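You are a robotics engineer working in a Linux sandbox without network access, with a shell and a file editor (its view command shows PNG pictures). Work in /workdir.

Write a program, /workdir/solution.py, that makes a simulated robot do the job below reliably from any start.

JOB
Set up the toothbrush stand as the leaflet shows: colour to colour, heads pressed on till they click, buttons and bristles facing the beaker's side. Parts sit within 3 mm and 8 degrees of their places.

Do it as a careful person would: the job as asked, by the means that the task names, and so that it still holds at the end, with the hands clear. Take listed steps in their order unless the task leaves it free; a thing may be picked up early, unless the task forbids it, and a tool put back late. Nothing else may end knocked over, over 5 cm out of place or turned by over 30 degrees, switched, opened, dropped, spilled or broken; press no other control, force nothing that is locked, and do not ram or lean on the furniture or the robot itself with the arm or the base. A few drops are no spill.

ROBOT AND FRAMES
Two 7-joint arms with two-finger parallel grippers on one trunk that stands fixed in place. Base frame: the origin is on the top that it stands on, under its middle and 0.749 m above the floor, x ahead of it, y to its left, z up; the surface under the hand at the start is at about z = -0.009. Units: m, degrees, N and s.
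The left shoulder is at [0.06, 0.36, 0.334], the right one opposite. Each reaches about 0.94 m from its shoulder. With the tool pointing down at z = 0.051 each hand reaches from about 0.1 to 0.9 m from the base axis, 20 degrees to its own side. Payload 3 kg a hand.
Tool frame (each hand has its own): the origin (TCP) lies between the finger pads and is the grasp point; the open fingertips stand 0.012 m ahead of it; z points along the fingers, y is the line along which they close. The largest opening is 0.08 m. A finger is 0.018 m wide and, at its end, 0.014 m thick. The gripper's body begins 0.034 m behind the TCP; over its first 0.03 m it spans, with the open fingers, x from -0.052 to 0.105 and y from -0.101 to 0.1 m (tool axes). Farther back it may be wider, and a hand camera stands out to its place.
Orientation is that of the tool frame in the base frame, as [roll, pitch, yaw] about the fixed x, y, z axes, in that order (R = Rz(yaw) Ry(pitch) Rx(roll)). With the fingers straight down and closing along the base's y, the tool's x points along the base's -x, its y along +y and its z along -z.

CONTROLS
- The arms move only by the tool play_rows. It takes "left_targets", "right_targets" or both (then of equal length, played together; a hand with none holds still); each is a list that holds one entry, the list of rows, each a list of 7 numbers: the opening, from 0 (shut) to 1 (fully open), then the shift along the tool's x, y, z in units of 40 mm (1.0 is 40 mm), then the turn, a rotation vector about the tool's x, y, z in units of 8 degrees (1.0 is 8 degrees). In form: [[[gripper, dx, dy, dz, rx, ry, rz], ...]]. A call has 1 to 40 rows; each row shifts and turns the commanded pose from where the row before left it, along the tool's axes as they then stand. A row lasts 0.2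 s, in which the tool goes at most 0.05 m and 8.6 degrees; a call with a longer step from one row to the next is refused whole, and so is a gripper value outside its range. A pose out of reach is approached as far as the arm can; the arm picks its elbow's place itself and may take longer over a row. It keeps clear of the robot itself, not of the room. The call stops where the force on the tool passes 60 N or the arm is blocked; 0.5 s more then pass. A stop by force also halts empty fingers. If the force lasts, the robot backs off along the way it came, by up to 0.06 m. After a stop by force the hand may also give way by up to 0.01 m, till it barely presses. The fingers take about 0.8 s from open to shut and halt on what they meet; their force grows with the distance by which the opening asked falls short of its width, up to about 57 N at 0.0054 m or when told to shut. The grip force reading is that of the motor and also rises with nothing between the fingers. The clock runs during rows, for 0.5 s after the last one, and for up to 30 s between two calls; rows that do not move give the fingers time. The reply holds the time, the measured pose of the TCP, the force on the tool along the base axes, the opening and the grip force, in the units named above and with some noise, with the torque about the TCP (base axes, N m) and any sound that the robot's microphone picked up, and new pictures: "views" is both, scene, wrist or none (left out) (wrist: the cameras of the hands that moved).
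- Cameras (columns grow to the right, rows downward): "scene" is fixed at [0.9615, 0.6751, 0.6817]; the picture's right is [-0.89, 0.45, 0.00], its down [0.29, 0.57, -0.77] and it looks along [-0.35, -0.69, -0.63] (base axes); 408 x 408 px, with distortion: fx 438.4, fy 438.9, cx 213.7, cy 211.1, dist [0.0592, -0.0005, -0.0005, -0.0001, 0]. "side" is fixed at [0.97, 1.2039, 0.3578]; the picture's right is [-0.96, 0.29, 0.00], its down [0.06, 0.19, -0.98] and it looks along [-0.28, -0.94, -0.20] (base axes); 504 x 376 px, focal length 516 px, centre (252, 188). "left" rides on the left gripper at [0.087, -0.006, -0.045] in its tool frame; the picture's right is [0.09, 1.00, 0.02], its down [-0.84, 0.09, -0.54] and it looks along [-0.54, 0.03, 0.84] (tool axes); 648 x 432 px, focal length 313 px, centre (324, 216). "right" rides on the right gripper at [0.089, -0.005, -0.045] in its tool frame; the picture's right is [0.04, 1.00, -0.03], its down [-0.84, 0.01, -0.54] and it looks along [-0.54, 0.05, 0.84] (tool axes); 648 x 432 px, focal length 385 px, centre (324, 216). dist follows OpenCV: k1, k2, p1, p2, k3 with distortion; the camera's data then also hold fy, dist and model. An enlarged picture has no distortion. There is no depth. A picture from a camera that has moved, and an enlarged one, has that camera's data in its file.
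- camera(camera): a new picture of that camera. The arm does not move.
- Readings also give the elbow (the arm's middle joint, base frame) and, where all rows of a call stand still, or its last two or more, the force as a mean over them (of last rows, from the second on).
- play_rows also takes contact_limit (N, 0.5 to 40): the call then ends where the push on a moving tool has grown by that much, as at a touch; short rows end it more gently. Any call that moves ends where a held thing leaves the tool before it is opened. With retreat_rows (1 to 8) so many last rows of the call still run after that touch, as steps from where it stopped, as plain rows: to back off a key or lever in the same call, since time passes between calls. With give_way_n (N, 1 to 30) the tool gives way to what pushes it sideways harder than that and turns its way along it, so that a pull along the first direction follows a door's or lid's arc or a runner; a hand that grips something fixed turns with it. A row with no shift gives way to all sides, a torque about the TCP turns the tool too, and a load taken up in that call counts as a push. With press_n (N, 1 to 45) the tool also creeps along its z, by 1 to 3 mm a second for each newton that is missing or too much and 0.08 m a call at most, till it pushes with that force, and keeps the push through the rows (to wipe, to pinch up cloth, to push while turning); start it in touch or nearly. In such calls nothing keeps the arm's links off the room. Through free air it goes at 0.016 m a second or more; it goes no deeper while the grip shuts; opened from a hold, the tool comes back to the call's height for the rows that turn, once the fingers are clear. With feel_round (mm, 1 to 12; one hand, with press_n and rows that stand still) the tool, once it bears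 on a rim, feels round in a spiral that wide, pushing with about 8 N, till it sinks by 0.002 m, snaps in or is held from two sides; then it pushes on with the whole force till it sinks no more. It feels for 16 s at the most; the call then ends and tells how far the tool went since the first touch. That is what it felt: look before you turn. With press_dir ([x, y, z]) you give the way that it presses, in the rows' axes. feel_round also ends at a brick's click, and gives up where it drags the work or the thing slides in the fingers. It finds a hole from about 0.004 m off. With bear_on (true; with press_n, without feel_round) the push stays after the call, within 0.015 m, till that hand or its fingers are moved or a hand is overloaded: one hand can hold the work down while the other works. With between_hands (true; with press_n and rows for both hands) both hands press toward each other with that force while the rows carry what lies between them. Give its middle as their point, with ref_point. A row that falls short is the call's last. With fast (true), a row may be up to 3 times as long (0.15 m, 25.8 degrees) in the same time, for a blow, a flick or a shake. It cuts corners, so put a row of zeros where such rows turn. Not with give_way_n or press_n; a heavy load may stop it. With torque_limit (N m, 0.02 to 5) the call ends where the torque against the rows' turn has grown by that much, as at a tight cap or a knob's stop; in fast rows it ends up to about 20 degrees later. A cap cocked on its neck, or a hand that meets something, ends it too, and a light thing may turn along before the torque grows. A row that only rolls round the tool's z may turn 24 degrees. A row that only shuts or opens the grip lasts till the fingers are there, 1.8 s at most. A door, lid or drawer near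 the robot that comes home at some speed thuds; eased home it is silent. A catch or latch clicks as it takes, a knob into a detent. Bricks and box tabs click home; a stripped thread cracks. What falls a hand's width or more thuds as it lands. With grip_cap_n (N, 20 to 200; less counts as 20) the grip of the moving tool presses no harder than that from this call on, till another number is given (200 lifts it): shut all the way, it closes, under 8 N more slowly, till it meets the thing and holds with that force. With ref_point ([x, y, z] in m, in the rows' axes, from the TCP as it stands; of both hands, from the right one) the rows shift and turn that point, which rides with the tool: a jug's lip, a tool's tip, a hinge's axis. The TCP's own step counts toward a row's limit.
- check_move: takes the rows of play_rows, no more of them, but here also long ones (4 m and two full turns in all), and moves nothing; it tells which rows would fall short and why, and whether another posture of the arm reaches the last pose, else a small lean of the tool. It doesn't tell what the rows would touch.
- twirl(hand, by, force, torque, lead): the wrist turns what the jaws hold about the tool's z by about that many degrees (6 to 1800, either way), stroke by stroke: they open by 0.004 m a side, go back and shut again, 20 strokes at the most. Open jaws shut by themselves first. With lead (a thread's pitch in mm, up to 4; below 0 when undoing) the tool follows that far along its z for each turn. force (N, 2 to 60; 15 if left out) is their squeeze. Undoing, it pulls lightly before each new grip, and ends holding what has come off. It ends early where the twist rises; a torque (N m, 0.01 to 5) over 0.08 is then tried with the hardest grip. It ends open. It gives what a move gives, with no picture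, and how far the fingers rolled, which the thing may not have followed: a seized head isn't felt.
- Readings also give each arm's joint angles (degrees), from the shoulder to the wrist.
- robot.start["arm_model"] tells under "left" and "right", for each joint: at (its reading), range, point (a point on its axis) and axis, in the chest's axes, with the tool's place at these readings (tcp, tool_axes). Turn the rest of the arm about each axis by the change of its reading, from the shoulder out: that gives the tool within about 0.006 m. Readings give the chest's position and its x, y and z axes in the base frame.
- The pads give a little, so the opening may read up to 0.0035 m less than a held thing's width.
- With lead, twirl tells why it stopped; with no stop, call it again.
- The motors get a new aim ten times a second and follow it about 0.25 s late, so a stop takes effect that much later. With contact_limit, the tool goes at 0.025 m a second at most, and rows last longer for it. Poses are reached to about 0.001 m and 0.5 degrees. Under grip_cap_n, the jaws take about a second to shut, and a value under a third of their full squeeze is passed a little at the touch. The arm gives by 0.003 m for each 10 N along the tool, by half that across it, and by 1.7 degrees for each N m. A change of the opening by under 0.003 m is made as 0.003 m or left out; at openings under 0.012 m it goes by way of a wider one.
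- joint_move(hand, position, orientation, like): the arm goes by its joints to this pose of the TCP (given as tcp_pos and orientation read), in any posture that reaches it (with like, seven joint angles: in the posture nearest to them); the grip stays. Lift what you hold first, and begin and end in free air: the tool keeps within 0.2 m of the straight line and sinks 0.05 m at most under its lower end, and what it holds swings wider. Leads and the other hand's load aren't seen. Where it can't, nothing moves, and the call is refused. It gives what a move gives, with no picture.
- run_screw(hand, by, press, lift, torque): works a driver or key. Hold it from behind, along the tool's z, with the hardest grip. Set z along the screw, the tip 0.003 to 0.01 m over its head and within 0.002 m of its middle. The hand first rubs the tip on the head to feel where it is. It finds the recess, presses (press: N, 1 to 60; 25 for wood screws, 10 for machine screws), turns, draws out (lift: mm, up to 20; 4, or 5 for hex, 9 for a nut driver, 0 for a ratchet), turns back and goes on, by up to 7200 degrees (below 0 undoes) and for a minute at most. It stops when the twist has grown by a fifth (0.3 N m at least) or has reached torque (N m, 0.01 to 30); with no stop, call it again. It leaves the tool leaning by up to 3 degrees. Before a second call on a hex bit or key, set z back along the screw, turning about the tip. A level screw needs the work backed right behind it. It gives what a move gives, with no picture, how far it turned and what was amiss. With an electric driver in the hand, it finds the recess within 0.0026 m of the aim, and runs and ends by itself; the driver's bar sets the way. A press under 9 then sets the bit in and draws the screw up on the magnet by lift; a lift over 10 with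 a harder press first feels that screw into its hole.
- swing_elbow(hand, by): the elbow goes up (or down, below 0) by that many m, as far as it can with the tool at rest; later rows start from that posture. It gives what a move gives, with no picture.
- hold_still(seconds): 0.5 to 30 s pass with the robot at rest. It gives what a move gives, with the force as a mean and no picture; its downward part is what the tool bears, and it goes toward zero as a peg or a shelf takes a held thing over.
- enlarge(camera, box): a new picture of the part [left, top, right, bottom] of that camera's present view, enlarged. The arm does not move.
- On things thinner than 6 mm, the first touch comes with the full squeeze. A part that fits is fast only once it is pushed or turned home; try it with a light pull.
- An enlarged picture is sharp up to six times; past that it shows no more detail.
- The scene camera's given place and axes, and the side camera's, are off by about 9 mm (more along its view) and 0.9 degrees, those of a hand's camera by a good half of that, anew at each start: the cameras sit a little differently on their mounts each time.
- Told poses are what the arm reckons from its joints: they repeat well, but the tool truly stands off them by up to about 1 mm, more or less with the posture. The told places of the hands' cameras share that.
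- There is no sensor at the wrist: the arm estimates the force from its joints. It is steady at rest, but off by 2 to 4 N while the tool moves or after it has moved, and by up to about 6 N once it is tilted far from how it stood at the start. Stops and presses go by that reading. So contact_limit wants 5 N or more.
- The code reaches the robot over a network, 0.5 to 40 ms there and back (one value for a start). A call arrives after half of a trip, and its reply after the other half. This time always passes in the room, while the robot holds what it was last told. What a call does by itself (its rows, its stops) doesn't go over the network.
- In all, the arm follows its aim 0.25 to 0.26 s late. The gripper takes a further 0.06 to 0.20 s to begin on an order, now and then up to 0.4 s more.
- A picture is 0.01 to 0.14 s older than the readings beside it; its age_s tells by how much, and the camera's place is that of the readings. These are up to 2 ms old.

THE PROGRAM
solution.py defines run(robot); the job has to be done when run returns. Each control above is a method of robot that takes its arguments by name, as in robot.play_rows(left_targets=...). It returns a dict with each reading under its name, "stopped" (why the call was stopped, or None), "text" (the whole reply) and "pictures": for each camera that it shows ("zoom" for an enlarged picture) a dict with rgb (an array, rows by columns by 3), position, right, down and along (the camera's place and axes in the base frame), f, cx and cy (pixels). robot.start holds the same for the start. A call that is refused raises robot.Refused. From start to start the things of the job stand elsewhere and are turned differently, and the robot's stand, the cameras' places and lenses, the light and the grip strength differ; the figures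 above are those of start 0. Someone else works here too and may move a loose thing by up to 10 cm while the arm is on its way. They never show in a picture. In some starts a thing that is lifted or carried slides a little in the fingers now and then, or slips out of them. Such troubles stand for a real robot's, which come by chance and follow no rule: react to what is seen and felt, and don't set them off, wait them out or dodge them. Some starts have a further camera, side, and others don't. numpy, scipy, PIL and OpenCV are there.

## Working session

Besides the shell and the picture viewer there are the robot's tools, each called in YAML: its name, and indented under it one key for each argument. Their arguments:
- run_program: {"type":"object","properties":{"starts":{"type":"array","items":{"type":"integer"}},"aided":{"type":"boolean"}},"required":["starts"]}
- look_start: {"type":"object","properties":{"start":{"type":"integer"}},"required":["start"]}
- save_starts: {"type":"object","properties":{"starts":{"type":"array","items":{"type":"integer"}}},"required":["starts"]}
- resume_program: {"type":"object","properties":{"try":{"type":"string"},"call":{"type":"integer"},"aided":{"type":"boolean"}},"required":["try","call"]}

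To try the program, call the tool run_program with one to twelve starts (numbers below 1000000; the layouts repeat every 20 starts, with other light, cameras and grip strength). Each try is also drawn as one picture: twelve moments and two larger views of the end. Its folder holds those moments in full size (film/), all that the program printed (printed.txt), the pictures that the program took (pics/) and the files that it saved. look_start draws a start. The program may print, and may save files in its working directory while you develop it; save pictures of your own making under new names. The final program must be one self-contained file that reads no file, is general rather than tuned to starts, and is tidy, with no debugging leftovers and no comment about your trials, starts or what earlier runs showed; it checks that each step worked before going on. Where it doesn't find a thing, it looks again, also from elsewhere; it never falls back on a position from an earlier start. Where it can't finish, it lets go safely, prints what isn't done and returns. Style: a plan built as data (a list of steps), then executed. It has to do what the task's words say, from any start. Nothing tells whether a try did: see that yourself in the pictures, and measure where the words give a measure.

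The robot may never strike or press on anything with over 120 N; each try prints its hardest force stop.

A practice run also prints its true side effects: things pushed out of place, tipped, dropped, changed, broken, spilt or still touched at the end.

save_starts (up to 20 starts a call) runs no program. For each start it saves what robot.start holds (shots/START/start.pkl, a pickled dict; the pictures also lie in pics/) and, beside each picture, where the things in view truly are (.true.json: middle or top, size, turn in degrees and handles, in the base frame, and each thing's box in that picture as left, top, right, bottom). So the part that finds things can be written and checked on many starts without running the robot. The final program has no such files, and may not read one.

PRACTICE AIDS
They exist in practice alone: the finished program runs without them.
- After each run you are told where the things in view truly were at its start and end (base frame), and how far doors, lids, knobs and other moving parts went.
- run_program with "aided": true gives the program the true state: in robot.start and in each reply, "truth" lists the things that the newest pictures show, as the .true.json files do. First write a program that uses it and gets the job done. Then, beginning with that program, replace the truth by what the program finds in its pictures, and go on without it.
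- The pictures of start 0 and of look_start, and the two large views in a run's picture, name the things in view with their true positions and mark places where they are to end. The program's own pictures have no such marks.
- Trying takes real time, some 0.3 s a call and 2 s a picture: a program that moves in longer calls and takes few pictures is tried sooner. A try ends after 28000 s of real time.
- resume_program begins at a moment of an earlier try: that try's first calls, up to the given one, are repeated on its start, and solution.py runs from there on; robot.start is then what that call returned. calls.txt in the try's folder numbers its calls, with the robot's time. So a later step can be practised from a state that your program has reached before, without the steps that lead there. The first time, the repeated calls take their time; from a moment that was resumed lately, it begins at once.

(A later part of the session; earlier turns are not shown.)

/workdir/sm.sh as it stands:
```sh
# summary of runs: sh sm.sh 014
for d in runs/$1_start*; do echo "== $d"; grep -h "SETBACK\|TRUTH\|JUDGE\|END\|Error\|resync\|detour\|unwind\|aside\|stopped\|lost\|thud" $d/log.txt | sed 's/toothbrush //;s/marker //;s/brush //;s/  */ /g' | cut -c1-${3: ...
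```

run_program:
  starts: [100,101,102,103,104,105,106,109]
  aided: true

```text
start 100: the program ran to its end; ended at 3939 s after 2969 calls; force stops 0; side effects: none; picture: runs/014_start100/film.png
truly, at the start (base frame, m): toothbrush stand middle [0.537, -0.003, 0.006], turned 92.0 degrees; toothbrush handle middle [0.537, -0.341, 0.074], turned -21.0 degrees; marker ring middle [0.622, 0.267, 0.0], turned 173.0 degrees; toothbrush handle middle [0.545, -0.243, 0.074], turned -22.0 degrees; marker ring middle [0.701, 0.29, -0.004], turned -180.0 degrees; toothbrush handle middle [0.48, -0.233, 0.074], turned 146.0 degrees; marker ring middle [0.661, 0.319, 0.0], turned -179.0 degrees; toothbrush handle middle [0.482, -0.283, 0.074], turned -124.0 degrees; marker ring middle [0.594, 0.403, -0.004], turned -95.0 degrees; rinsing beaker middle [0.636, -0.293, 0.035], turned 137.0 degrees; travel toothpaste middle [0.476, 0.279, 0.062], turned 25.0 degrees; brush head middle [0.533, 0.21, 0.033], turned 98.0 degrees; brush head middle [0.565, 0.231, 0.033], turned 114.0 degrees; brush head middle [0.567, 0.283, 0.033], turned 62.0 degrees; brush head middle [0.557, 0.321, 0.033], turned 101.0 degrees; brush head tray middle [0.555, 0.262, -0.001], turned 87.0 degrees
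truly, at the end (base frame, m): toothbrush stand middle [0.47, 0.007, 0.006], turned 93.0 degrees; toothbrush handle middle [0.432, -0.089, 0.078], turned 93.0 degrees; marker ring middle [0.622, 0.267, 0.0], turned 173.0 degrees; toothbrush handle middle [0.428, -0.026, 0.078], turned 92.0 degrees; marker ring middle [0.701, 0.29, -0.004], turned -180.0 degrees; toothbrush handle middle [0.426, 0.036, 0.078], turned 97.0 degrees; marker ring middle [0.661, 0.319, 0.0], turned -179.0 degrees; toothbrush handle middle [0.424, 0.097, 0.078], turned 92.0 degrees; marker ring middle [0.594, 0.403, -0.004], turned -95.0 degrees; rinsing beaker middle [0.506, -0.054, 0.049], turned -174.0 degrees; travel toothpaste middle [0.5, 0.07, 0.07], turned -87.0 degrees; brush head middle [0.533, 0.21, 0.033], turned 98.0 degrees; brush head middle [0.565, 0.231, 0.033], turned 114.0 degrees; brush head middle [0.567, 0.283, 0.033], turned 62.0 degrees; brush head middle [0.557, 0.321, 0.033], turned 101.0 degrees
Setback: the stand's top is not felt where it was seen.
Setback: the ring (teal) is not found.
Setback: the ring (teal) is not found.
Setback: the ring (teal) is not found.
Setback: the ring (teal) is not found.
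Setback: the ring (teal) is not found.
Setback: the ring (teal) is not found.
Setback: the ring (teal) is not found.
Setback: the ring (teal) is not found.
Setback: the ring (teal) is not found.
Setback: the ring (teal) is not found.
Setback: the ring (teal) is not found.
Setback: the ring (teal) is not found.
Setback: the ring (orange) is not found.
Setback: the ring (orange) is not found.
Setback: the ring (orange) is not found.
Setback: the ring (orange) is not found.
Setback: the ring (orange) is not found.
Setback: the ring (orange) is not found.
Setback: the ring (orange) is not found.
Setback: the ring (orange) is not found.
Setback: the ring (orange) is not found.
Setback: the ring (orange) is not found.
Setback: the ring (orange) is not found.
Setback: the ring (orange) is not found.
Setback: the ring (purple) is not found.
Setback: the ring (purple) is not found.
Setback: the ring (purple) is not found.
Setback: the ring (purple) is not found.
Setback: the ring (purple) is not found.
Setback: the ring (purple) is not found.
Setback: the ring (purple) is not found.
Setback: the ring (purple) is not found.
Setback: the ring (purple) is not found.
Setback: the ring (purple) is not found.
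Setback: the ring (purple) is not found.
Setback: the ring (purple) is not found.
Setback: the ring (yellow) is not found.
Setback: the ring (yellow) is not found.
Setback: the ring (yellow) is not found.
Setback: the ring (yellow) is not found.
Setback: the ring (yellow) is not found.
Setback: the ring (yellow) is not found.
Setback: the ring (yellow) is not found.
Setback: the ring (yellow) is not found.
Setback: the ring (yellow) is not found.
Setback: the ring (yellow) is not found.
Setback: the ring (yellow) is not found.
Setback: the ring (yellow) is not found.
Not done: fit ring teal
Not done: fit ring orange
Not done: fit ring purple
Not done: fit ring yellow
Not done: fit head teal
Not done: fit head orange
Not done: fit head purple
Not done: fit head yellow

start 101: the program ran to its end; ended at 585 s after 402 calls; force stops 0; side effects: none; picture: runs/014_start101/film.png
truly, at the start (base frame, m): toothbrush stand middle [0.518, -0.068, 0.009], turned 87.0 degrees; toothbrush handle middle [0.498, -0.315, 0.074], turned -157.0 degrees; marker ring middle [0.704, 0.097, -0.001], turned -83.0 degrees; toothbrush handle middle [0.549, -0.43, 0.074], turned 137.0 degrees; marker ring middle [0.563, 0.159, 0.003], turned 21.0 degrees; toothbrush handle middle [0.465, -0.453, 0.074], turned -15.0 degrees; marker ring middle [0.468, 0.281, 0.003], turned -126.0 degrees; toothbrush handle middle [0.451, -0.31, 0.074], turned 161.0 degrees; marker ring middle [0.592, 0.197, 0.003], turned -165.0 degrees; rinsing beaker middle [0.617, -0.322, 0.037], turned 80.0 degrees; travel toothpaste middle [0.436, 0.156, 0.062], turned -34.0 degrees; brush head middle [0.505, 0.089, 0.034], turned 31.0 degrees; brush head middle [0.514, 0.163, 0.034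], turned 119.0 degrees; brush head middle [0.544, 0.193, 0.034], turned 50.0 degrees; brush head middle [0.51, 0.268, 0.034], turned 109.0 degrees; brush head tray middle [0.528, 0.184, 0.002], turned 87.0 degrees
truly, at the end (base frame, m): toothbrush stand middle [0.518, -0.068, 0.009], turned 87.0 degrees; toothbrush handle middle [0.472, -0.155, 0.078], turned 86.0 degrees; marker ring middle [0.472, -0.155, 0.129], turned -114.0 degrees; toothbrush handle middle [0.475, -0.096, 0.078], turned 87.0 degrees; marker ring middle [0.475, -0.096, 0.129], turned 21.0 degrees; toothbrush handle middle [0.478, -0.037, 0.078], turned 87.0 degrees; marker ring middle [0.477, -0.036, 0.129], turned 137.0 degrees; toothbrush handle middle [0.482, 0.023, 0.078], turned 88.0 degrees; marker ring middle [0.483, 0.023, 0.129], turned 174.0 degrees; rinsing beaker middle [0.546, -0.129, 0.05], turned 109.0 degrees; travel toothpaste middle [0.552, -0.011, 0.071], turned -92.0 degrees; brush head middle [0.477, -0.096, 0.169], turned 87.0 degrees; brush head middle [0.474, -0.155, 0.169], turned 85.0 degrees; brush head middle [0.484, 0.023, 0.169], turned 87.0 degrees; brush head middle [0.479, -0.037, 0.169], turned 83.0 degrees
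Setback: something is in the way of the ring (purple).
The toothbrush stand is set up.

start 102: the program ran to its end; ended at 570 s after 403 calls; force stops 0; side effects: none; picture: runs/014_start102/film.png
truly, at the start (base frame, m): toothbrush stand middle [0.57, 0.012, 0.007], turned 96.0 degrees; toothbrush handle middle [0.617, -0.335, 0.075], turned 8.0 degrees; marker ring middle [0.437, 0.308, 0.0], turned 41.0 degrees; toothbrush handle middle [0.575, -0.252, 0.075], turned 71.0 degrees; marker ring middle [0.647, 0.424, -0.003], turned 84.0 degrees; toothbrush handle middle [0.524, -0.233, 0.075], turned -164.0 degrees; marker ring middle [0.579, 0.261, 0.0], turned -113.0 degrees; toothbrush handle middle [0.528, -0.386, 0.075], turned 161.0 degrees; marker ring middle [0.549, 0.354, 0.0], turned 142.0 degrees; rinsing beaker middle [0.689, -0.241, 0.036], turned -64.0 degrees; travel toothpaste middle [0.435, 0.202, 0.063], turned -146.0 degrees; brush head middle [0.534, 0.212, 0.033], turned 121.0 degrees; brush head middle [0.532, 0.248, 0.033], turned 125.0 degrees; brush head middle [0.502, 0.293, 0.033], turned 85.0 degrees; brush head middle [0.492, 0.336, 0.033], turned 138.0 degrees; handle tray middle [0.609, -0.301, -0.003], turned 96.0 degrees
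truly, at the end (base frame, m): toothbrush stand middle [0.57, 0.012, 0.007], turned 96.0 degrees; toothbrush handle middle [0.538, -0.087, 0.08], turned 94.0 degrees; marker ring middle [0.538, -0.087, 0.133], turned 6.0 degrees; toothbrush handle middle [0.531, -0.024, 0.08], turned 96.0 degrees; marker ring middle [0.531, -0.024, 0.133], turned 34.0 degrees; toothbrush handle middle [0.523, 0.038, 0.08], turned 96.0 degrees; marker ring middle [0.523, 0.038, 0.133], turned -118.0 degrees; toothbrush handle middle [0.516, 0.1, 0.08], turned 96.0 degrees; marker ring middle [0.516, 0.1, 0.133], turned 116.0 degrees; rinsing beaker middle [0.609, -0.047, 0.05], turned -28.0 degrees; travel toothpaste middle [0.596, 0.077, 0.072], turned 97.0 degrees; brush head middle [0.539, -0.087, 0.176], turned 95.0 degrees; brush head middle [0.532, -0.024, 0.176], turned 97.0 degrees; brush head middle [0.525, 0.038, 0.176], turned 95.0 degrees; brush head middle [0.518, 0.101, 0.176], turned 96.0 degrees; hand towel middle [0.433, -0.9, 0.4], its own corners [[0.409, -0.734, 0.257], [0.441, -1.059, 0.258], [0.46, -1.066, 0.259], [0.421, -0.746, 0.259]], 9% lying open
Setback: there is no room to take the ring (yellow).
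The toothbrush stand is set up.

start 103: the program ran to its end; ended at 5550 s after 2613 calls; force stops 0; side effects: none; picture: runs/014_start103/film.png
truly, at the start (base frame, m): toothbrush stand middle [0.517, -0.116, 0.005], turned 120.0 degrees; toothbrush handle middle [0.564, -0.448, 0.069], turned 144.0 degrees; marker ring middle [0.45, 0.299, -0.004], turned 51.0 degrees; toothbrush handle middle [0.531, -0.353, 0.069], turned 150.0 degrees; marker ring middle [0.417, 0.245, 0.0], turned 40.0 degrees; toothbrush handle middle [0.496, -0.461, 0.069], turned 143.0 degrees; marker ring middle [0.578, 0.304, -0.004], turned -89.0 degrees; toothbrush handle middle [0.475, -0.347, 0.069], turned 44.0 degrees; marker ring middle [0.648, 0.174, 0.0], turned -43.0 degrees; rinsing beaker middle [0.643, -0.359, 0.033], turned -151.0 degrees; travel toothpaste middle [0.568, 0.096, 0.058], turned 27.0 degrees; brush head middle [0.516, 0.097, 0.031], turned 80.0 degrees; brush head middle [0.496, 0.118, 0.031], turned 136.0 degrees; brush head middle [0.495, 0.17, 0.031], turned 76.0 degrees; brush head middle [0.507, 0.225, 0.031], turned 67.0 degrees; brush head tray middle [0.522, 0.153, 0.0], turned 83.0 degrees
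truly, at the end (base frame, m): toothbrush stand middle [0.517, -0.116, 0.005], turned 120.0 degrees; toothbrush handle middle [0.564, -0.448, 0.069], turned 144.0 degrees; marker ring middle [0.45, 0.299, -0.004], turned 51.0 degrees; toothbrush handle middle [0.531, -0.353, 0.069], turned 150.0 degrees; marker ring middle [0.417, 0.245, 0.0], turned 40.0 degrees; toothbrush handle middle [0.496, -0.461, 0.069], turned 143.0 degrees; marker ring middle [0.578, 0.304, -0.004], turned -89.0 degrees; toothbrush handle middle [0.475, -0.347, 0.069], turned 44.0 degrees; marker ring middle [0.648, 0.174, 0.0], turned -43.0 degrees; rinsing beaker middle [0.643, -0.359, 0.033], turned -151.0 degrees; travel toothpaste middle [0.514, -0.05, 0.066], turned 118.0 degrees; brush head middle [0.516, 0.097, 0.031], turned 80.0 degrees; brush head middle [0.496, 0.118, 0.031], turned 136.0 degrees; brush head middle [0.495, 0.17, 0.031], turned 76.0 degrees; brush head middle [0.507, 0.225, 0.031], turned 67.0 degrees
nd.
Setback: the handle (teal) is not found.
Setback: the handle (teal) is not found.
Setback: the handle (teal) is not found.
Setback: the handle (teal) is not found.
Setback: the handle (teal) is not found.
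Setback: the handle (orange) is not found.
Setback: the handle (orange) is not found.
Setback: the handle (orange) is not found.
Setback: the handle (orange) is not found.
Setback: the handle (orange) is not found.
Setback: the handle (orange) is not found.
Setback: the handle (orange) is not found.
Setback: the handle (orange) is not found.
Setback: the handle (orange) is not found.
Setback: the handle (orange) is not found.
Setback: the handle (orange) is not found.
Setback: the handle (orange) is not found.
Setback: the handle (purple) is not found.
Setback: the handle (purple) is not found.
Setback: the handle (purple) is not found.
Setback: the handle (purple) is not found.
Setback: the handle (purple) is not found.
Setback: the handle (purple) is not found.
Setback: the handle (purple) is not found.
Setback: the handle (purple) is not found.
Setback: the handle (purple) is not found.
Setback: the handle (purple) is not found.
Setback: the handle (purple) is not found.
Setback: the handle (purple) is not found.
Setback: the handle (yellow) is not found.
Setback: the handle (yellow) is not found.
Setback: the handle (yellow) is not found.
Setback: the handle (yellow) is not found.
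Setback: the handle (yellow) is not found.
Setback: the handle (yellow) is not found.
Setback: the handle (yellow) is not found.
Setback: the handle (yellow) is not found.
Setback: the handle (yellow) is not found.
Setback: the handle (yellow) is not found.
Setback: the handle (yellow) is not found.
Setback: the handle (yellow) is not found.
Setback: the beaker is not found.
Setback: the beaker is not found.
Setback: the beaker is not found.
Setback: the beaker is not found.
Setback: the beaker is not found.
Setback: the beaker is not found.
Setback: the beaker is not found.
Setback: the beaker is not found.
Setback: the beaker is not found.
Setback: the beaker is not found.
Setback: the beaker is not found.
Setback: the beaker is not found.
Not done: fit handle teal
Not done: fit handle orange
Not done: fit handle purple
Not done: fit handle yellow
Not done: fit ring teal
Not done: fit ring orange
Not done: fit ring purple
Not done: fit ring yellow
Not done: fit head teal
Not done: fit head orange
Not done: fit head purple
Not done: fit head yellow
Not done: fit beaker

start 104: the program ran to its end; ended at 594 s after 402 calls; force stops 1, the hardest at 60 N; side effects: none; picture: runs/014_start104/film.png
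truly, at the start (base frame, m): toothbrush stand middle [0.41, -0.018, 0.012], turned 91.0 degrees; toothbrush handle middle [0.367, -0.261, 0.078], turned -98.0 degrees; marker ring middle [0.611, 0.388, 0.002], turned 124.0 degrees; toothbrush handle middle [0.443, -0.241, 0.078], turned -74.0 degrees; marker ring middle [0.622, 0.29, 0.002], turned 7.0 degrees; toothbrush handle middle [0.435, -0.38, 0.078], turned -155.0 degrees; marker ring middle [0.382, 0.21, 0.006], turned -136.0 degrees; toothbrush handle middle [0.377, -0.354, 0.078], turned -46.0 degrees; marker ring middle [0.411, 0.294, 0.006], turned -122.0 degrees; rinsing beaker middle [0.488, -0.317, 0.041], turned -140.0 degrees; travel toothpaste middle [0.387, 0.392, 0.062], turned -78.0 degrees; brush head middle [0.466, 0.182, 0.038], turned 94.0 degrees; brush head middle [0.481, 0.229, 0.038], turned 139.0 degrees; brush head middle [0.471, 0.281, 0.038], turned 70.0 degrees; brush head middle [0.475, 0.335, 0.038], turned 163.0 degrees; handle tray middle [0.447, -0.302, 0.003], turned 95.0 degrees
truly, at the end (base frame, m): toothbrush stand middle [0.41, -0.018, 0.012], turned 91.0 degrees; toothbrush handle middle [0.37, -0.109, 0.083], turned 91.0 degrees; marker ring middle [0.37, -0.108, 0.134], turned 69.0 degrees; toothbrush handle middle [0.369, -0.049, 0.083], turned 90.0 degrees; marker ring middle [0.369, -0.05, 0.134], turned -38.0 degrees; toothbrush handle middle [0.369, 0.012, 0.083], turned 88.0 degrees; marker ring middle [0.369, 0.012, 0.134], turned -166.0 degrees; toothbrush handle middle [0.367, 0.071, 0.083], turned 90.0 degrees; marker ring middle [0.368, 0.071, 0.134], turned -31.0 degrees; rinsing beaker middle [0.443, -0.077, 0.053], turned -107.0 degrees; travel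 toothpaste middle [0.44, 0.043, 0.075], turned -89.0 degrees; brush head middle [0.371, -0.109, 0.175], turned 92.0 degrees; brush head middle [0.371, -0.049, 0.175], turned 91.0 degrees; brush head middle [0.37, 0.012, 0.175], turned 88.0 degrees; brush head middle [0.369, 0.071, 0.175], turned 91.0 degrees
Setback: the beaker is not where it was.
The toothbrush stand is set up.

start 105: the program ran to its end; ended at 1405 s after 914 calls; force stops 0; side effects: none; picture: runs/014_start105/film.png
truly, at the start (base frame, m): toothbrush stand middle [0.521, 0.111, 0.012], turned 93.0 degrees; toothbrush handle middle [0.469, -0.172, 0.075], turned 85.0 degrees; marker ring middle [0.42, 0.359, 0.007], turned -24.0 degrees; toothbrush handle middle [0.521, -0.178, 0.075], turned -40.0 degrees; marker ring middle [0.638, 0.345, 0.003], turned 5.0 degrees; toothbrush handle middle [0.441, -0.254, 0.075], turned 115.0 degrees; marker ring middle [0.623, 0.516, 0.003], turned 160.0 degrees; toothbrush handle middle [0.546, -0.232, 0.075], turned -95.0 degrees; marker ring middle [0.396, 0.468, 0.007], turned -66.0 degrees; rinsing beaker middle [0.622, -0.202, 0.039], turned -40.0 degrees; travel toothpaste middle [0.526, 0.46, 0.064], turned 44.0 degrees; brush head middle [0.463, 0.288, 0.037], turned 13.0 degrees; brush head middle [0.479, 0.334, 0.037], turned 132.0 degrees; brush head middle [0.478, 0.413, 0.037], turned 75.0 degrees; brush head middle [0.453, 0.448, 0.037], turned 89.0 degrees; handle tray middle [0.549, -0.208, 0.004], turned 91.0 degrees
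truly, at the end (base frame, m): toothbrush stand middle [0.521, 0.111, 0.012], turned 93.0 degrees; toothbrush handle middle [0.486, 0.023, 0.079], turned 90.0 degrees; marker ring middle [0.486, 0.023, 0.128], turned 98.0 degrees; toothbrush handle middle [0.483, 0.08, 0.079], turned 94.0 degrees; marker ring middle [0.483, 0.081, 0.128], turned -14.0 degrees; toothbrush handle middle [0.481, 0.139, 0.079], turned 94.0 degrees; marker ring middle [0.623, 0.516, 0.003], turned 160.0 degrees; toothbrush handle middle [0.476, 0.196, 0.079], turned 93.0 degrees; marker ring middle [0.476, 0.196, 0.128], turned -171.0 degrees; rinsing beaker middle [0.554, 0.056, 0.051], turned -12.0 degrees; travel toothpaste middle [0.548, 0.17, 0.072], turned -87.0 degrees; brush head middle [0.485, 0.081, 0.167], turned 92.0 degrees; brush head middle [0.488, 0.023, 0.167], turned 89.0 degrees; brush head middle [0.478, 0.196, 0.167], turned 94.0 degrees; brush head middle [0.453, 0.448, 0.037], turned 89.0 degrees; hand towel middle [0.366, -0.802, 0.407], its own corners [[0.346, -0.636, 0.264], [0.37, -0.961, 0.264], [0.389, -0.969, 0.266], [0.358, -0.648, 0.266]], 9% lying open
Setback: the ring (purple) is not found.
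Setback: the ring (purple) is not found.
Setback: the ring (purple) is not found.
Setback: the ring (purple) is not found.
Setback: the ring (purple) is not found.
Setback: the ring (purple) is not found.
Setback: the ring (purple) is not found.
Setback: the ring (purple) is not found.
Setback: the ring (purple) is not found.
Setback: the ring (purple) is not found.
Setback: the ring (purple) is not found.
Setback: the ring (purple) is not found.
Setback: there is no way to take the ring (yellow).
Not done: fit ring purple
Not done: fit head purple

start 106: the program ran to its end; ended at 561 s after 386 calls; force stops 0; side effects: none; picture: runs/014_start106/film.png
truly, at the start (base frame, m): toothbrush stand middle [0.511, -0.038, 0.005], turned 88.0 degrees; toothbrush handle middle [0.527, -0.311, 0.071], turned 101.0 degrees; marker ring middle [0.516, 0.245, -0.001], turned 1.0 degrees; toothbrush handle middle [0.5, -0.393, 0.071], turned 6.0 degrees; marker ring middle [0.621, 0.332, -0.005], turned -146.0 degrees; toothbrush handle middle [0.455, -0.272, 0.071], turned -139.0 degrees; marker ring middle [0.716, 0.274, -0.005], turned -108.0 degrees; toothbrush handle middle [0.425, -0.382, 0.071], turned -148.0 degrees; marker ring middle [0.454, 0.188, -0.001], turned 97.0 degrees; rinsing beaker middle [0.596, -0.408, 0.033], turned -174.0 degrees; travel toothpaste middle [0.458, 0.351, 0.055], turned 101.0 degrees; brush head middle [0.544, 0.142, 0.03], turned 101.0 degrees; brush head middle [0.541, 0.191, 0.03], turned 114.0 degrees; brush head middle [0.574, 0.21, 0.03], turned 64.0 degrees; brush head middle [0.57, 0.262, 0.03], turned 108.0 degrees; handle tray middle [0.532, -0.338, -0.004], turned 87.0 degrees
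truly, at the end (base frame, m): toothbrush stand middle [0.511, -0.038, 0.005], turned 88.0 degrees; toothbrush handle middle [0.466, -0.128, 0.075], turned 89.0 degrees; marker ring middle [0.466, -0.128, 0.126], turned -24.0 degrees; toothbrush handle middle [0.468, -0.068, 0.075], turned 87.0 degrees; marker ring middle [0.468, -0.068, 0.126], turned 166.0 degrees; toothbrush handle middle [0.471, -0.007, 0.075], turned 86.0 degrees; marker ring middle [0.47, -0.007, 0.126], turned -137.0 degrees; toothbrush handle middle [0.473, 0.053, 0.075], turned 89.0 degrees; marker ring middle [0.473, 0.052, 0.126], turned 80.0 degrees; rinsing beaker middle [0.541, -0.099, 0.046], turned -134.0 degrees; travel toothpaste middle [0.545, 0.021, 0.067], turned 88.0 degrees; brush head middle [0.468, -0.128, 0.167], turned 87.0 degrees; brush head middle [0.47, -0.068, 0.167], turned 88.0 degrees; brush head middle [0.475, 0.053, 0.167], turned 88.0 degrees; brush head middle [0.472, -0.007, 0.167], turned 86.0 degrees
The toothbrush stand is set up.

start 109: the program ran to its end; ended at 542 s after 402 calls; force stops 0; side effects: none; picture: runs/014_start109/film.png
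truly, at the start (base frame, m): toothbrush stand middle [0.532, 0.09, 0.012], turned 101.0 degrees; toothbrush handle middle [0.59, -0.158, 0.073], turned 48.0 degrees; marker ring middle [0.549, 0.316, 0.007], turned 159.0 degrees; toothbrush handle middle [0.497, -0.282, 0.073], turned -105.0 degrees; marker ring middle [0.58, 0.292, 0.007], turned -28.0 degrees; toothbrush handle middle [0.574, -0.291, 0.073], turned -80.0 degrees; marker ring middle [0.379, 0.346, 0.007], turned -141.0 degrees; toothbrush handle middle [0.53, -0.188, 0.073], turned 99.0 degrees; marker ring middle [0.505, 0.497, 0.003], turned -29.0 degrees; rinsing beaker middle [0.662, -0.244, 0.038], turned 60.0 degrees; travel toothpaste middle [0.592, 0.507, 0.058], turned 138.0 degrees; brush head middle [0.506, 0.283, 0.036], turned 134.0 degrees; brush head middle [0.492, 0.316, 0.036], turned 132.0 degrees; brush head middle [0.465, 0.363, 0.036], turned 130.0 degrees; brush head middle [0.438, 0.406, 0.036], turned 71.0 degrees; handle tray middle [0.602, -0.233, 0.004], turned 83.0 degrees
truly, at the end (base frame, m): toothbrush stand middle [0.532, 0.09, 0.012], turned 101.0 degrees; toothbrush handle middle [0.511, 0.001, 0.077], turned 102.0 degrees; marker ring middle [0.511, 0.001, 0.123], turned 140.0 degrees; toothbrush handle middle [0.499, 0.056, 0.077], turned 101.0 degrees; marker ring middle [0.5, 0.056, 0.123], turned -62.0 degrees; toothbrush handle middle [0.488, 0.11, 0.077], turned 100.0 degrees; marker ring middle [0.489, 0.11, 0.123], turned 16.0 degrees; toothbrush handle middle [0.478, 0.163, 0.077], turned 100.0 degrees; marker ring middle [0.478, 0.164, 0.123], turned -78.0 degrees; rinsing beaker middle [0.571, 0.041, 0.05], turned 86.0 degrees; travel toothpaste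 middle [0.549, 0.15, 0.069], turned 102.0 degrees; brush head middle [0.501, 0.056, 0.161], turned 102.0 degrees; brush head middle [0.512, 0.002, 0.161], turned 104.0 degrees; brush head middle [0.49, 0.11, 0.161], turned 100.0 degrees; brush head middle [0.479, 0.163, 0.161], turned 101.0 degrees; hand towel middle [0.414, -0.823, 0.407], its own corners [[0.39, -0.657, 0.265], [0.423, -0.981, 0.265], [0.442, -0.989, 0.267], [0.402, -0.669, 0.266]], 9% lying open
The toothbrush stand is set up.
```

```bash
cd /workdir && sh sm.sh 014
```

```text
== runs/014_start100
[27 p7] SETBACK the stand's top is not felt where it was seen
[31 p8] TRUTH moved stand [0.537, -0.003, 0.006] 92.0 -> [0.47, 0.007, 0.006] 93.0 0
 TRUTH off by 9000: ring [0.622, 0.267, 0.0] 173.0 0
 TRUTH off by 9000: ring [0.701, 0.29, -0.004] -180.0 0
 TRUTH off by 9000: ring [0.661, 0.319, 0.0] -179.0 0
 TRUTH off by 9000: ring [0.594, 0.403, -0.004] -95.0 0
[208 p75] TRUTH in hand [-0.6 0.1 2.9] yaw 3 tilt 0
[227 p78] TRUTH in hand [-0.9 -0.8 0.8] yaw 27 tilt 0
[232 p79] TRUTH in hand [-3.1 0.6 -0. ] yaw 17 tilt 4
[311 p105] SETBACK the ring (teal) is not found
[365 p131] SETBACK the ring (teal) is not found
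[427 p165] SETBACK the ring (teal) is not found
[480 p190] SETBACK the ring (teal) is not found
[526 p208] SETBACK the ring (teal) is not found
[2966 p1396] JUDGE [438.1 5. ] ['ring (teal) [ 189.7 354.9 -130.5] y0 t0', 'ring (orange) [ 272. 316.1 -134.5] y0 t0', 'ring (purple) [ 235.2 283.4 -1
[2966 p1396] END cpu 646 ['ring (teal)', 'ring (orange)', 'ring (purple)', 'ring (yellow)', 'head (teal)', 'head (orange)', 'head (purple)', 'head (ye
== runs/014_start101
 TRUTH off by 4: head [0.505, 0.089, 0.034] 31.0 0
 TRUTH off by 4: head [0.514, 0.163, 0.034] 119.0 0
 TRUTH off by 4: head [0.51, 0.268, 0.034] 109.0 0
[118 p35] TRUTH in hand [-1.2 0.1 5.7] yaw -0 tilt 0
 TRUTH off by 5: handle [0.477, -0.096, 0.112] 87.0 0
[153 p41] TRUTH in hand [-0.6 -0.2 4.2] yaw 1 tilt 0
 TRUTH off by 4: handle [0.482, 0.022, 0.114] 88.0 0
[166 p44] unwind [-137.6 42.3 136. 130.2 -28. 83.8 9.9]
[210 p51] SETBACK something is in the way of the ring (purple)
 TRUTH off by 150: ring [0.468, 0.281, 0.003] -126.0 0
 TRUTH off by 5: head [0.507, 0.089, 0.034] 31.0 0
 TRUTH off by 4: head [0.515, 0.163, 0.034] 119.0 0
 TRUTH off by 4: head [0.546, 0.194, 0.034] 50.0 0
[399 p78] JUDGE [1.7 4. ] []
[399 p78] END cpu 32 []
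== runs/014_start102
[219 p54] SETBACK there is no room to take the ring (yellow)
[227 p54] setting aside head (yellow)
[400 p76] JUDGE [1.6 2. ] []
[400 p76] END cpu 34 []
== runs/014_start103
[164 p54] SETBACK the handle (teal) is not found
 TRUTH off by 9000: handle [0.564, -0.448, 0.069] 144.0 0
 TRUTH off by 9000: handle [0.531, -0.353, 0.069] 150.0 0
 TRUTH off by 9000: handle [0.496, -0.461, 0.069] 143.0 0
 TRUTH off by 9000: handle [0.475, -0.347, 0.069] 44.0 0
 TRUTH off by 9000: rinsing beaker [0.643, -0.359, 0.033] -151.0 0
[204 p66] SETBACK the handle (teal) is not found
[244 p78] lost head (orange)
[244 p78] SETBACK the handle (teal) is not found
 TRUTH off by 55: head [0.507, 0.225, 0.031] 67.0 0
[285 p91] lost head (orange)
[285 p91] SETBACK the handle (teal) is not found
[328 p106] SETBACK the handle (teal) is not found
[368 p118] SETBACK the handle (teal) is not found
[2610 p814] JUDGE [532. 76.] ['handle (teal) [ 38.1 -235.9 -4.1] y24 t0', 'handle (orange) [ 34.3 -191.5 -4.1] y30 t0', 'handle (purple) [ 28.6 -350.2
[2610 p814] END cpu 1493 ['handle (teal)', 'handle (orange)', 'handle (purple)', 'handle (yellow)', 'ring (teal)', 'ring (orange)', 'ring (purple)', '
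== runs/014_start104
[107 p34] unwind [-137.8 42.4 136.2 130.4 -28.1 83.8 10.2]
[336 p66] TRUTH moved rinsing beaker [0.488, -0.317, 0.041] -140.0 -> [0.487, -0.264, 0.041] -140.0 0
 TRUTH off by 52: rinsing beaker [0.487, -0.264, 0.041] -140.0 0
[336 p66] SETBACK the beaker is not where it was
[399 p78] JUDGE [1.6 3. ] []
[399 p78] END cpu 34 []
== runs/014_start105
 TRUTH off by 171: ring [0.623, 0.516, 0.003] 160.0 0
[284 p73] SETBACK the ring (purple) is not found
[324 p85] SETBACK the ring (purple) is not found
[364 p97] SETBACK the ring (purple) is not found
[404 p109] SETBACK the ring (purple) is not found
[444 p121] SETBACK the ring (purple) is not found
[484 p133] SETBACK the ring (purple) is not found
[524 p145] SETBACK the ring (purple) is not found
[564 p157] SETBACK the ring (purple) is not found
[604 p169] SETBACK the ring (purple) is not found
[644 p181] SETBACK the ring (purple) is not found
[684 p193] SETBACK the ring (purple) is not found
[724 p205] SETBACK the ring (purple) is not found
[724 p205] SETBACK there is no way to take the ring (yellow)
[911 p238] JUDGE [423.3 4. ] ['ring (purple) [ 143.1 378.4 -124.8] y0 t0', 'head (purple) [ 3.6 -56.7 -0.3] y1 t0']
[911 p238] END cpu 102 ['ring (purple)', 'head (purple)']
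== runs/014_start106
[167 p44] unwind [-138.6 42.1 136.6 130.7 -27.6 83.5 9.7]
[383 p72] JUDGE [1.7 2. ] []
[383 p72] END cpu 28 []
== runs/014_start109
[399 p74] JUDGE [2.1 3. ] []
[399 p74] END cpu 29 []
```

```bash
cd /workdir && f() { awk -v a=$2 -v b=$3 '{n=substr($1,2)+0; if($1!~/^\[/)n=p; p=n} n>=a&&n<=b' runs/$1/log.txt | sed 's/  */ /g' | cut -c1-140; }; declare -f f > lg.sh; echo 'f "$@"' >> lg.sh; bash lg.sh 014_start100 200 245 | grep -v "panel\|9000"; echo; bash lg.sh 014_start101 0 125 | grep -v "panel\|tube\|^.* ring .* 0\.[0-3]. \["|head -60; bash lg.sh 014_start101 203 210
```

```text
[200 p74] look handle (orange) 0.88 1.02 [-0.7 -0.2 0.6] [-0.1 -0. 0.5]
[201 p74] pick handle (orange) right 1.6 [ 543.8 -242.8 123.5] lean 0 turn -60 open 30.0
[204 p74] gripped 21.8 of 22.2 0.0 
[208 p75] TRUTH in hand [-0.6 0.1 2.9] yaw 3 tilt 0
[208 p75] in hand 0.77 [-0.9 0.2 2.3] [ 0.3 0.1 -3.8] w 21.1
[208 p75] stand 0.98 [-0.6 0.4 -0. ]
[210 p75] lowered [ 0.6 -0.4 0.2] [ 0. -0.6 1.8]
[213 p76] look handle (orange) 0.81 0.99 [-0.7 -0.4 -0.4] [-0.4 -0.1 0.7]
[213 p76] sits handle (orange) [-0.1 -0.7 -0.2] 1.0 0.4
[213 p76] STEP fit handle purple 0 240.2 292.6
[213 p76] sits handle (purple) [ 42. -270.4 -2.3] 5.1 0.0
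[218 p77] look handle (purple) 0.79 0.95 [ 1.8 -0.6 -1.7] [-0.2 -0.1 21.3]
[220 p77] pick handle (purple) right 1.8 [ 479.7 -233.4 123.3] lean 0 turn -75 open 29.4
[223 p77] gripped 20.8 of 21.6 0.0 
[227 p78] TRUTH in hand [-0.9 -0.8 0.8] yaw 27 tilt 0
[227 p78] in hand 0.61 [-0.5 -0.3 1. ] [ 0.3 3.8 -10.5] w 20.8
[227 p78] stand 0.96 [-0.2 -0.1 -0. ]
[229 p78] lowered [ 0.3 0.2 20.6] [ 0.8 -1.9 1.2]
[230 p78] lowered [ 0. -0.2 20.6] [ 0.9 -0.9 1.8]
[232 p79] TRUTH in hand [-3.1 0.6 -0. ] yaw 17 tilt 4
[232 p79] in hand 0.80 [ 0.3 0.1 -0.6] [ -1.4 -3.7 -12.1] w 20.8
[232 p79] stand 0.98 [-0.2 0. -0. ]
[234 p79] lowered [1.7 0.9 0.3] [0.4 0. 1.4]
[237 p80] look handle (purple) 0.83 0.61 [-1.1 -0.3 -0.2] [0.1 0.1 3.7]
[237 p80] sits handle (purple) [0.6 0.7 0.2] 3.5 0.2
[237 p80] STEP fit handle yellow 0 240.2 322.4
[237 p80] sits handle (yellow) [ 43.9 -382.1 -3.9] 143.2 0.0
[242 p81] look handle (yellow) 0.87 0.88 [ 0.3 0. -0.2] [-0.1 -0.1 0.2]
[243 p81] pick handle (yellow) right 1.8 [ 482. -282.9 123.2] lean 0 turn -0 open 32.4

[0 p0] STEP measure_stand None None 0 0.0 0.0
[23 p7] calibration [5] 0.29 [] [518. -68.8 23.3]
[46 p13] calibration [6, 5] 0.32 [np.float64(0.0236)] [518.1 -68.8 23.6]
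[52 p14] calibration [6, 6] 0.33 [np.float64(0.0236), np.float64(0.0239)] [518.1 -68.8 23.7]
[52 p14] tray 0.96 [527.6 184. 4.6]
[52 p14] tray 0.82 [ 543.5 -373.9 4.6]
[52 p14] STEP survey None None 0 40.8 69.3
[64 p18] tray 0.82 [ 543.7 -373.5 4.6]
[64 p18] handle (teal) 0.99 0.90 [ 498.3 -314.5 -0.8] 1.0
[64 p18] handle (orange) 1.20 0.90 [ 548.8 -429.5 -0.1] 1.0
[64 p18] handle (purple) 1.13 0.89 [ 464.4 -453.1 0.1] 1.0
[64 p18] handle (yellow) 1.04 0.90 [ 451.5 -309.5 -0.2] 1.0
[64 p18] beaker 1.00 0.95 [ 617. -322. -0.8] 1.0
[64 p18] head (teal) 0.43 0.17 [ 438.5 -451. -5.8] 1.0
[64 p18] head (teal) 0.41 0.12 [ 650.6 -420.1 -5.3] 1.0
[64 p18] head (teal) 0.40 0.10 [ 642.1 -399.8 -3.8] 1.0
[64 p18] head (teal) 0.38 0.16 [ 578. -103.6 -3.4] 1.0
[64 p18] head (teal) 0.37 0.13 [ 642.9 -383.8 -2.8] 1.0
[78 p22] tray 0.94 [527.2 183.9 4.6]
[78 p22] head (teal) 1.08 0.81 [512.3 161.7 0.3] 1.0
[79 p23] closer 0.84 [512.2 162. 1.6] 1.0
[79 p23] head (orange) 1.04 0.83 [543.4 194.4 0.2] 1.0
[80 p24] closer 0.87 [542.9 194.1 0.9] 1.0
[80 p24] head (purple) 1.01 0.82 [504. 90.3 -0.1] 1.0
[81 p25] closer 0.71 [503.8 90.9 2.1] 1.0
[81 p25] head (yellow) 0.96 0.80 [508.5 267.6 -0.1] 1.0
[82 p26] closer 0.71 [508.2 267. 2. ] 1.0
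[82 p26] ring (teal) 0.82 0.78 [703.4 97.4 -4.5] 1.0
[83 p27] closer 0.90 [705. 96.5 -5.9] 1.0
[83 p27] ring (orange) 1.35 0.79 [592.4 196.6 -1.8] 1.0
[84 p28] closer 0.83 [591.9 196.8 0.8] 1.0
[84 p28] ring (purple) 1.32 0.85 [468.5 280.5 -1.7] 1.0
[85 p29] closer 0.84 [468.7 281.1 -0.9] 1.0
[85 p29] ring (yellow) 1.35 0.89 [563.2 158.9 -1.4] 1.0
[86 p30] closer 0.87 [562.5 159.3 0.8] 1.0
[86 p30] STEP fit handle teal 0 117.5 97.6
[86 p30] sits handle (teal) [ 33.7 -157.7 -4.3] 115.8 0.0
[93 p31] look handle (teal) 0.93 0.88 [ 0.2 -0.3 0.9] [0. 0.2 1.9]
 TRUTH off by 4: brush head [0.505, 0.089, 0.034] 31.0 0
 TRUTH off by 4: brush head [0.514, 0.163, 0.034] 119.0 0
 TRUTH off by 4: brush head [0.51, 0.268, 0.034] 109.0 0
[94 p31] pick handle (teal) right 1.2 [ 498.5 -314.8 120.9] lean 0 turn -165 open 31.2
[97 p31] gripped 22.9 of 24.2 0.0 
[101 p32] in hand 0.93 [-1. -0.2 1.2] [-0.5 0.4 0.5] w 22.9
[101 p32] stand 1.00 [-0. 0.2 0. ]
[103 p32] lowered [ 0.6 0.5 -0.2] [-0.1 0.2 1.2]
[106 p33] look handle (teal) 0.90 0.99 [-2. -1. 0.5] [-0.1 0.4 -1.1]
[106 p33] sits handle (teal) [-1.3 -0.6 0.4] -1.4 0.5
[106 p33] STEP fit handle orange 0 124.0 150.2
[106 p33] sits handle (orange) [ 89.9 -329.5 -3.6] 48.6 0.0
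[110 p34] look handle (orange) 0.94 1.27 [-0.2 -0.8 0.9] [ 0.1 -0. 1. ]
[111 p34] pick handle (orange) right 1.6 [ 548.8 -430.6 121.5] lean 0 turn 180 open 31.4
[114 p34] gripped 23.2 of 24.4 0.0 
[118 p35] TRUTH in hand [-1.2 0.1 5.7] yaw -0 tilt 0
[118 p35] in hand 0.91 [-1.8 -0.5 5.5] [-0.3 0.2 -0.1] w 22.3
 TRUTH off by 5: toothbrush handle [0.477, -0.096, 0.112] 87.0 0
[118 p35] stand 1.00 [ 0.4 -0.2 0. ]
[120 p35] lowered [ 0.5 -0.7 0.2] [0. 0.5 0.9]
[123 p36] look handle (orange) 0.91 1.13 [-1.6 0.3 -0. ] [0.1 0.5 0.5]
[123 p36] sits handle (orange) [-1.1 -0.5 0.2] 0.4 0.5
[205 p51] look ring (purple) 0.94 1.22 [-0.5 -0.2 0. ] [-0.5 -1.5 -0. ]
[206 p51] pick ring (purple) left 5.7 [468.2 280.8 15.7] lean 24 turn -5 open 28.0
[210 p51] SETBACK something is in the way of the ring (purple)
 TRUTH off by 150: marker ring [0.468, 0.281, 0.003] -126.0 0
```

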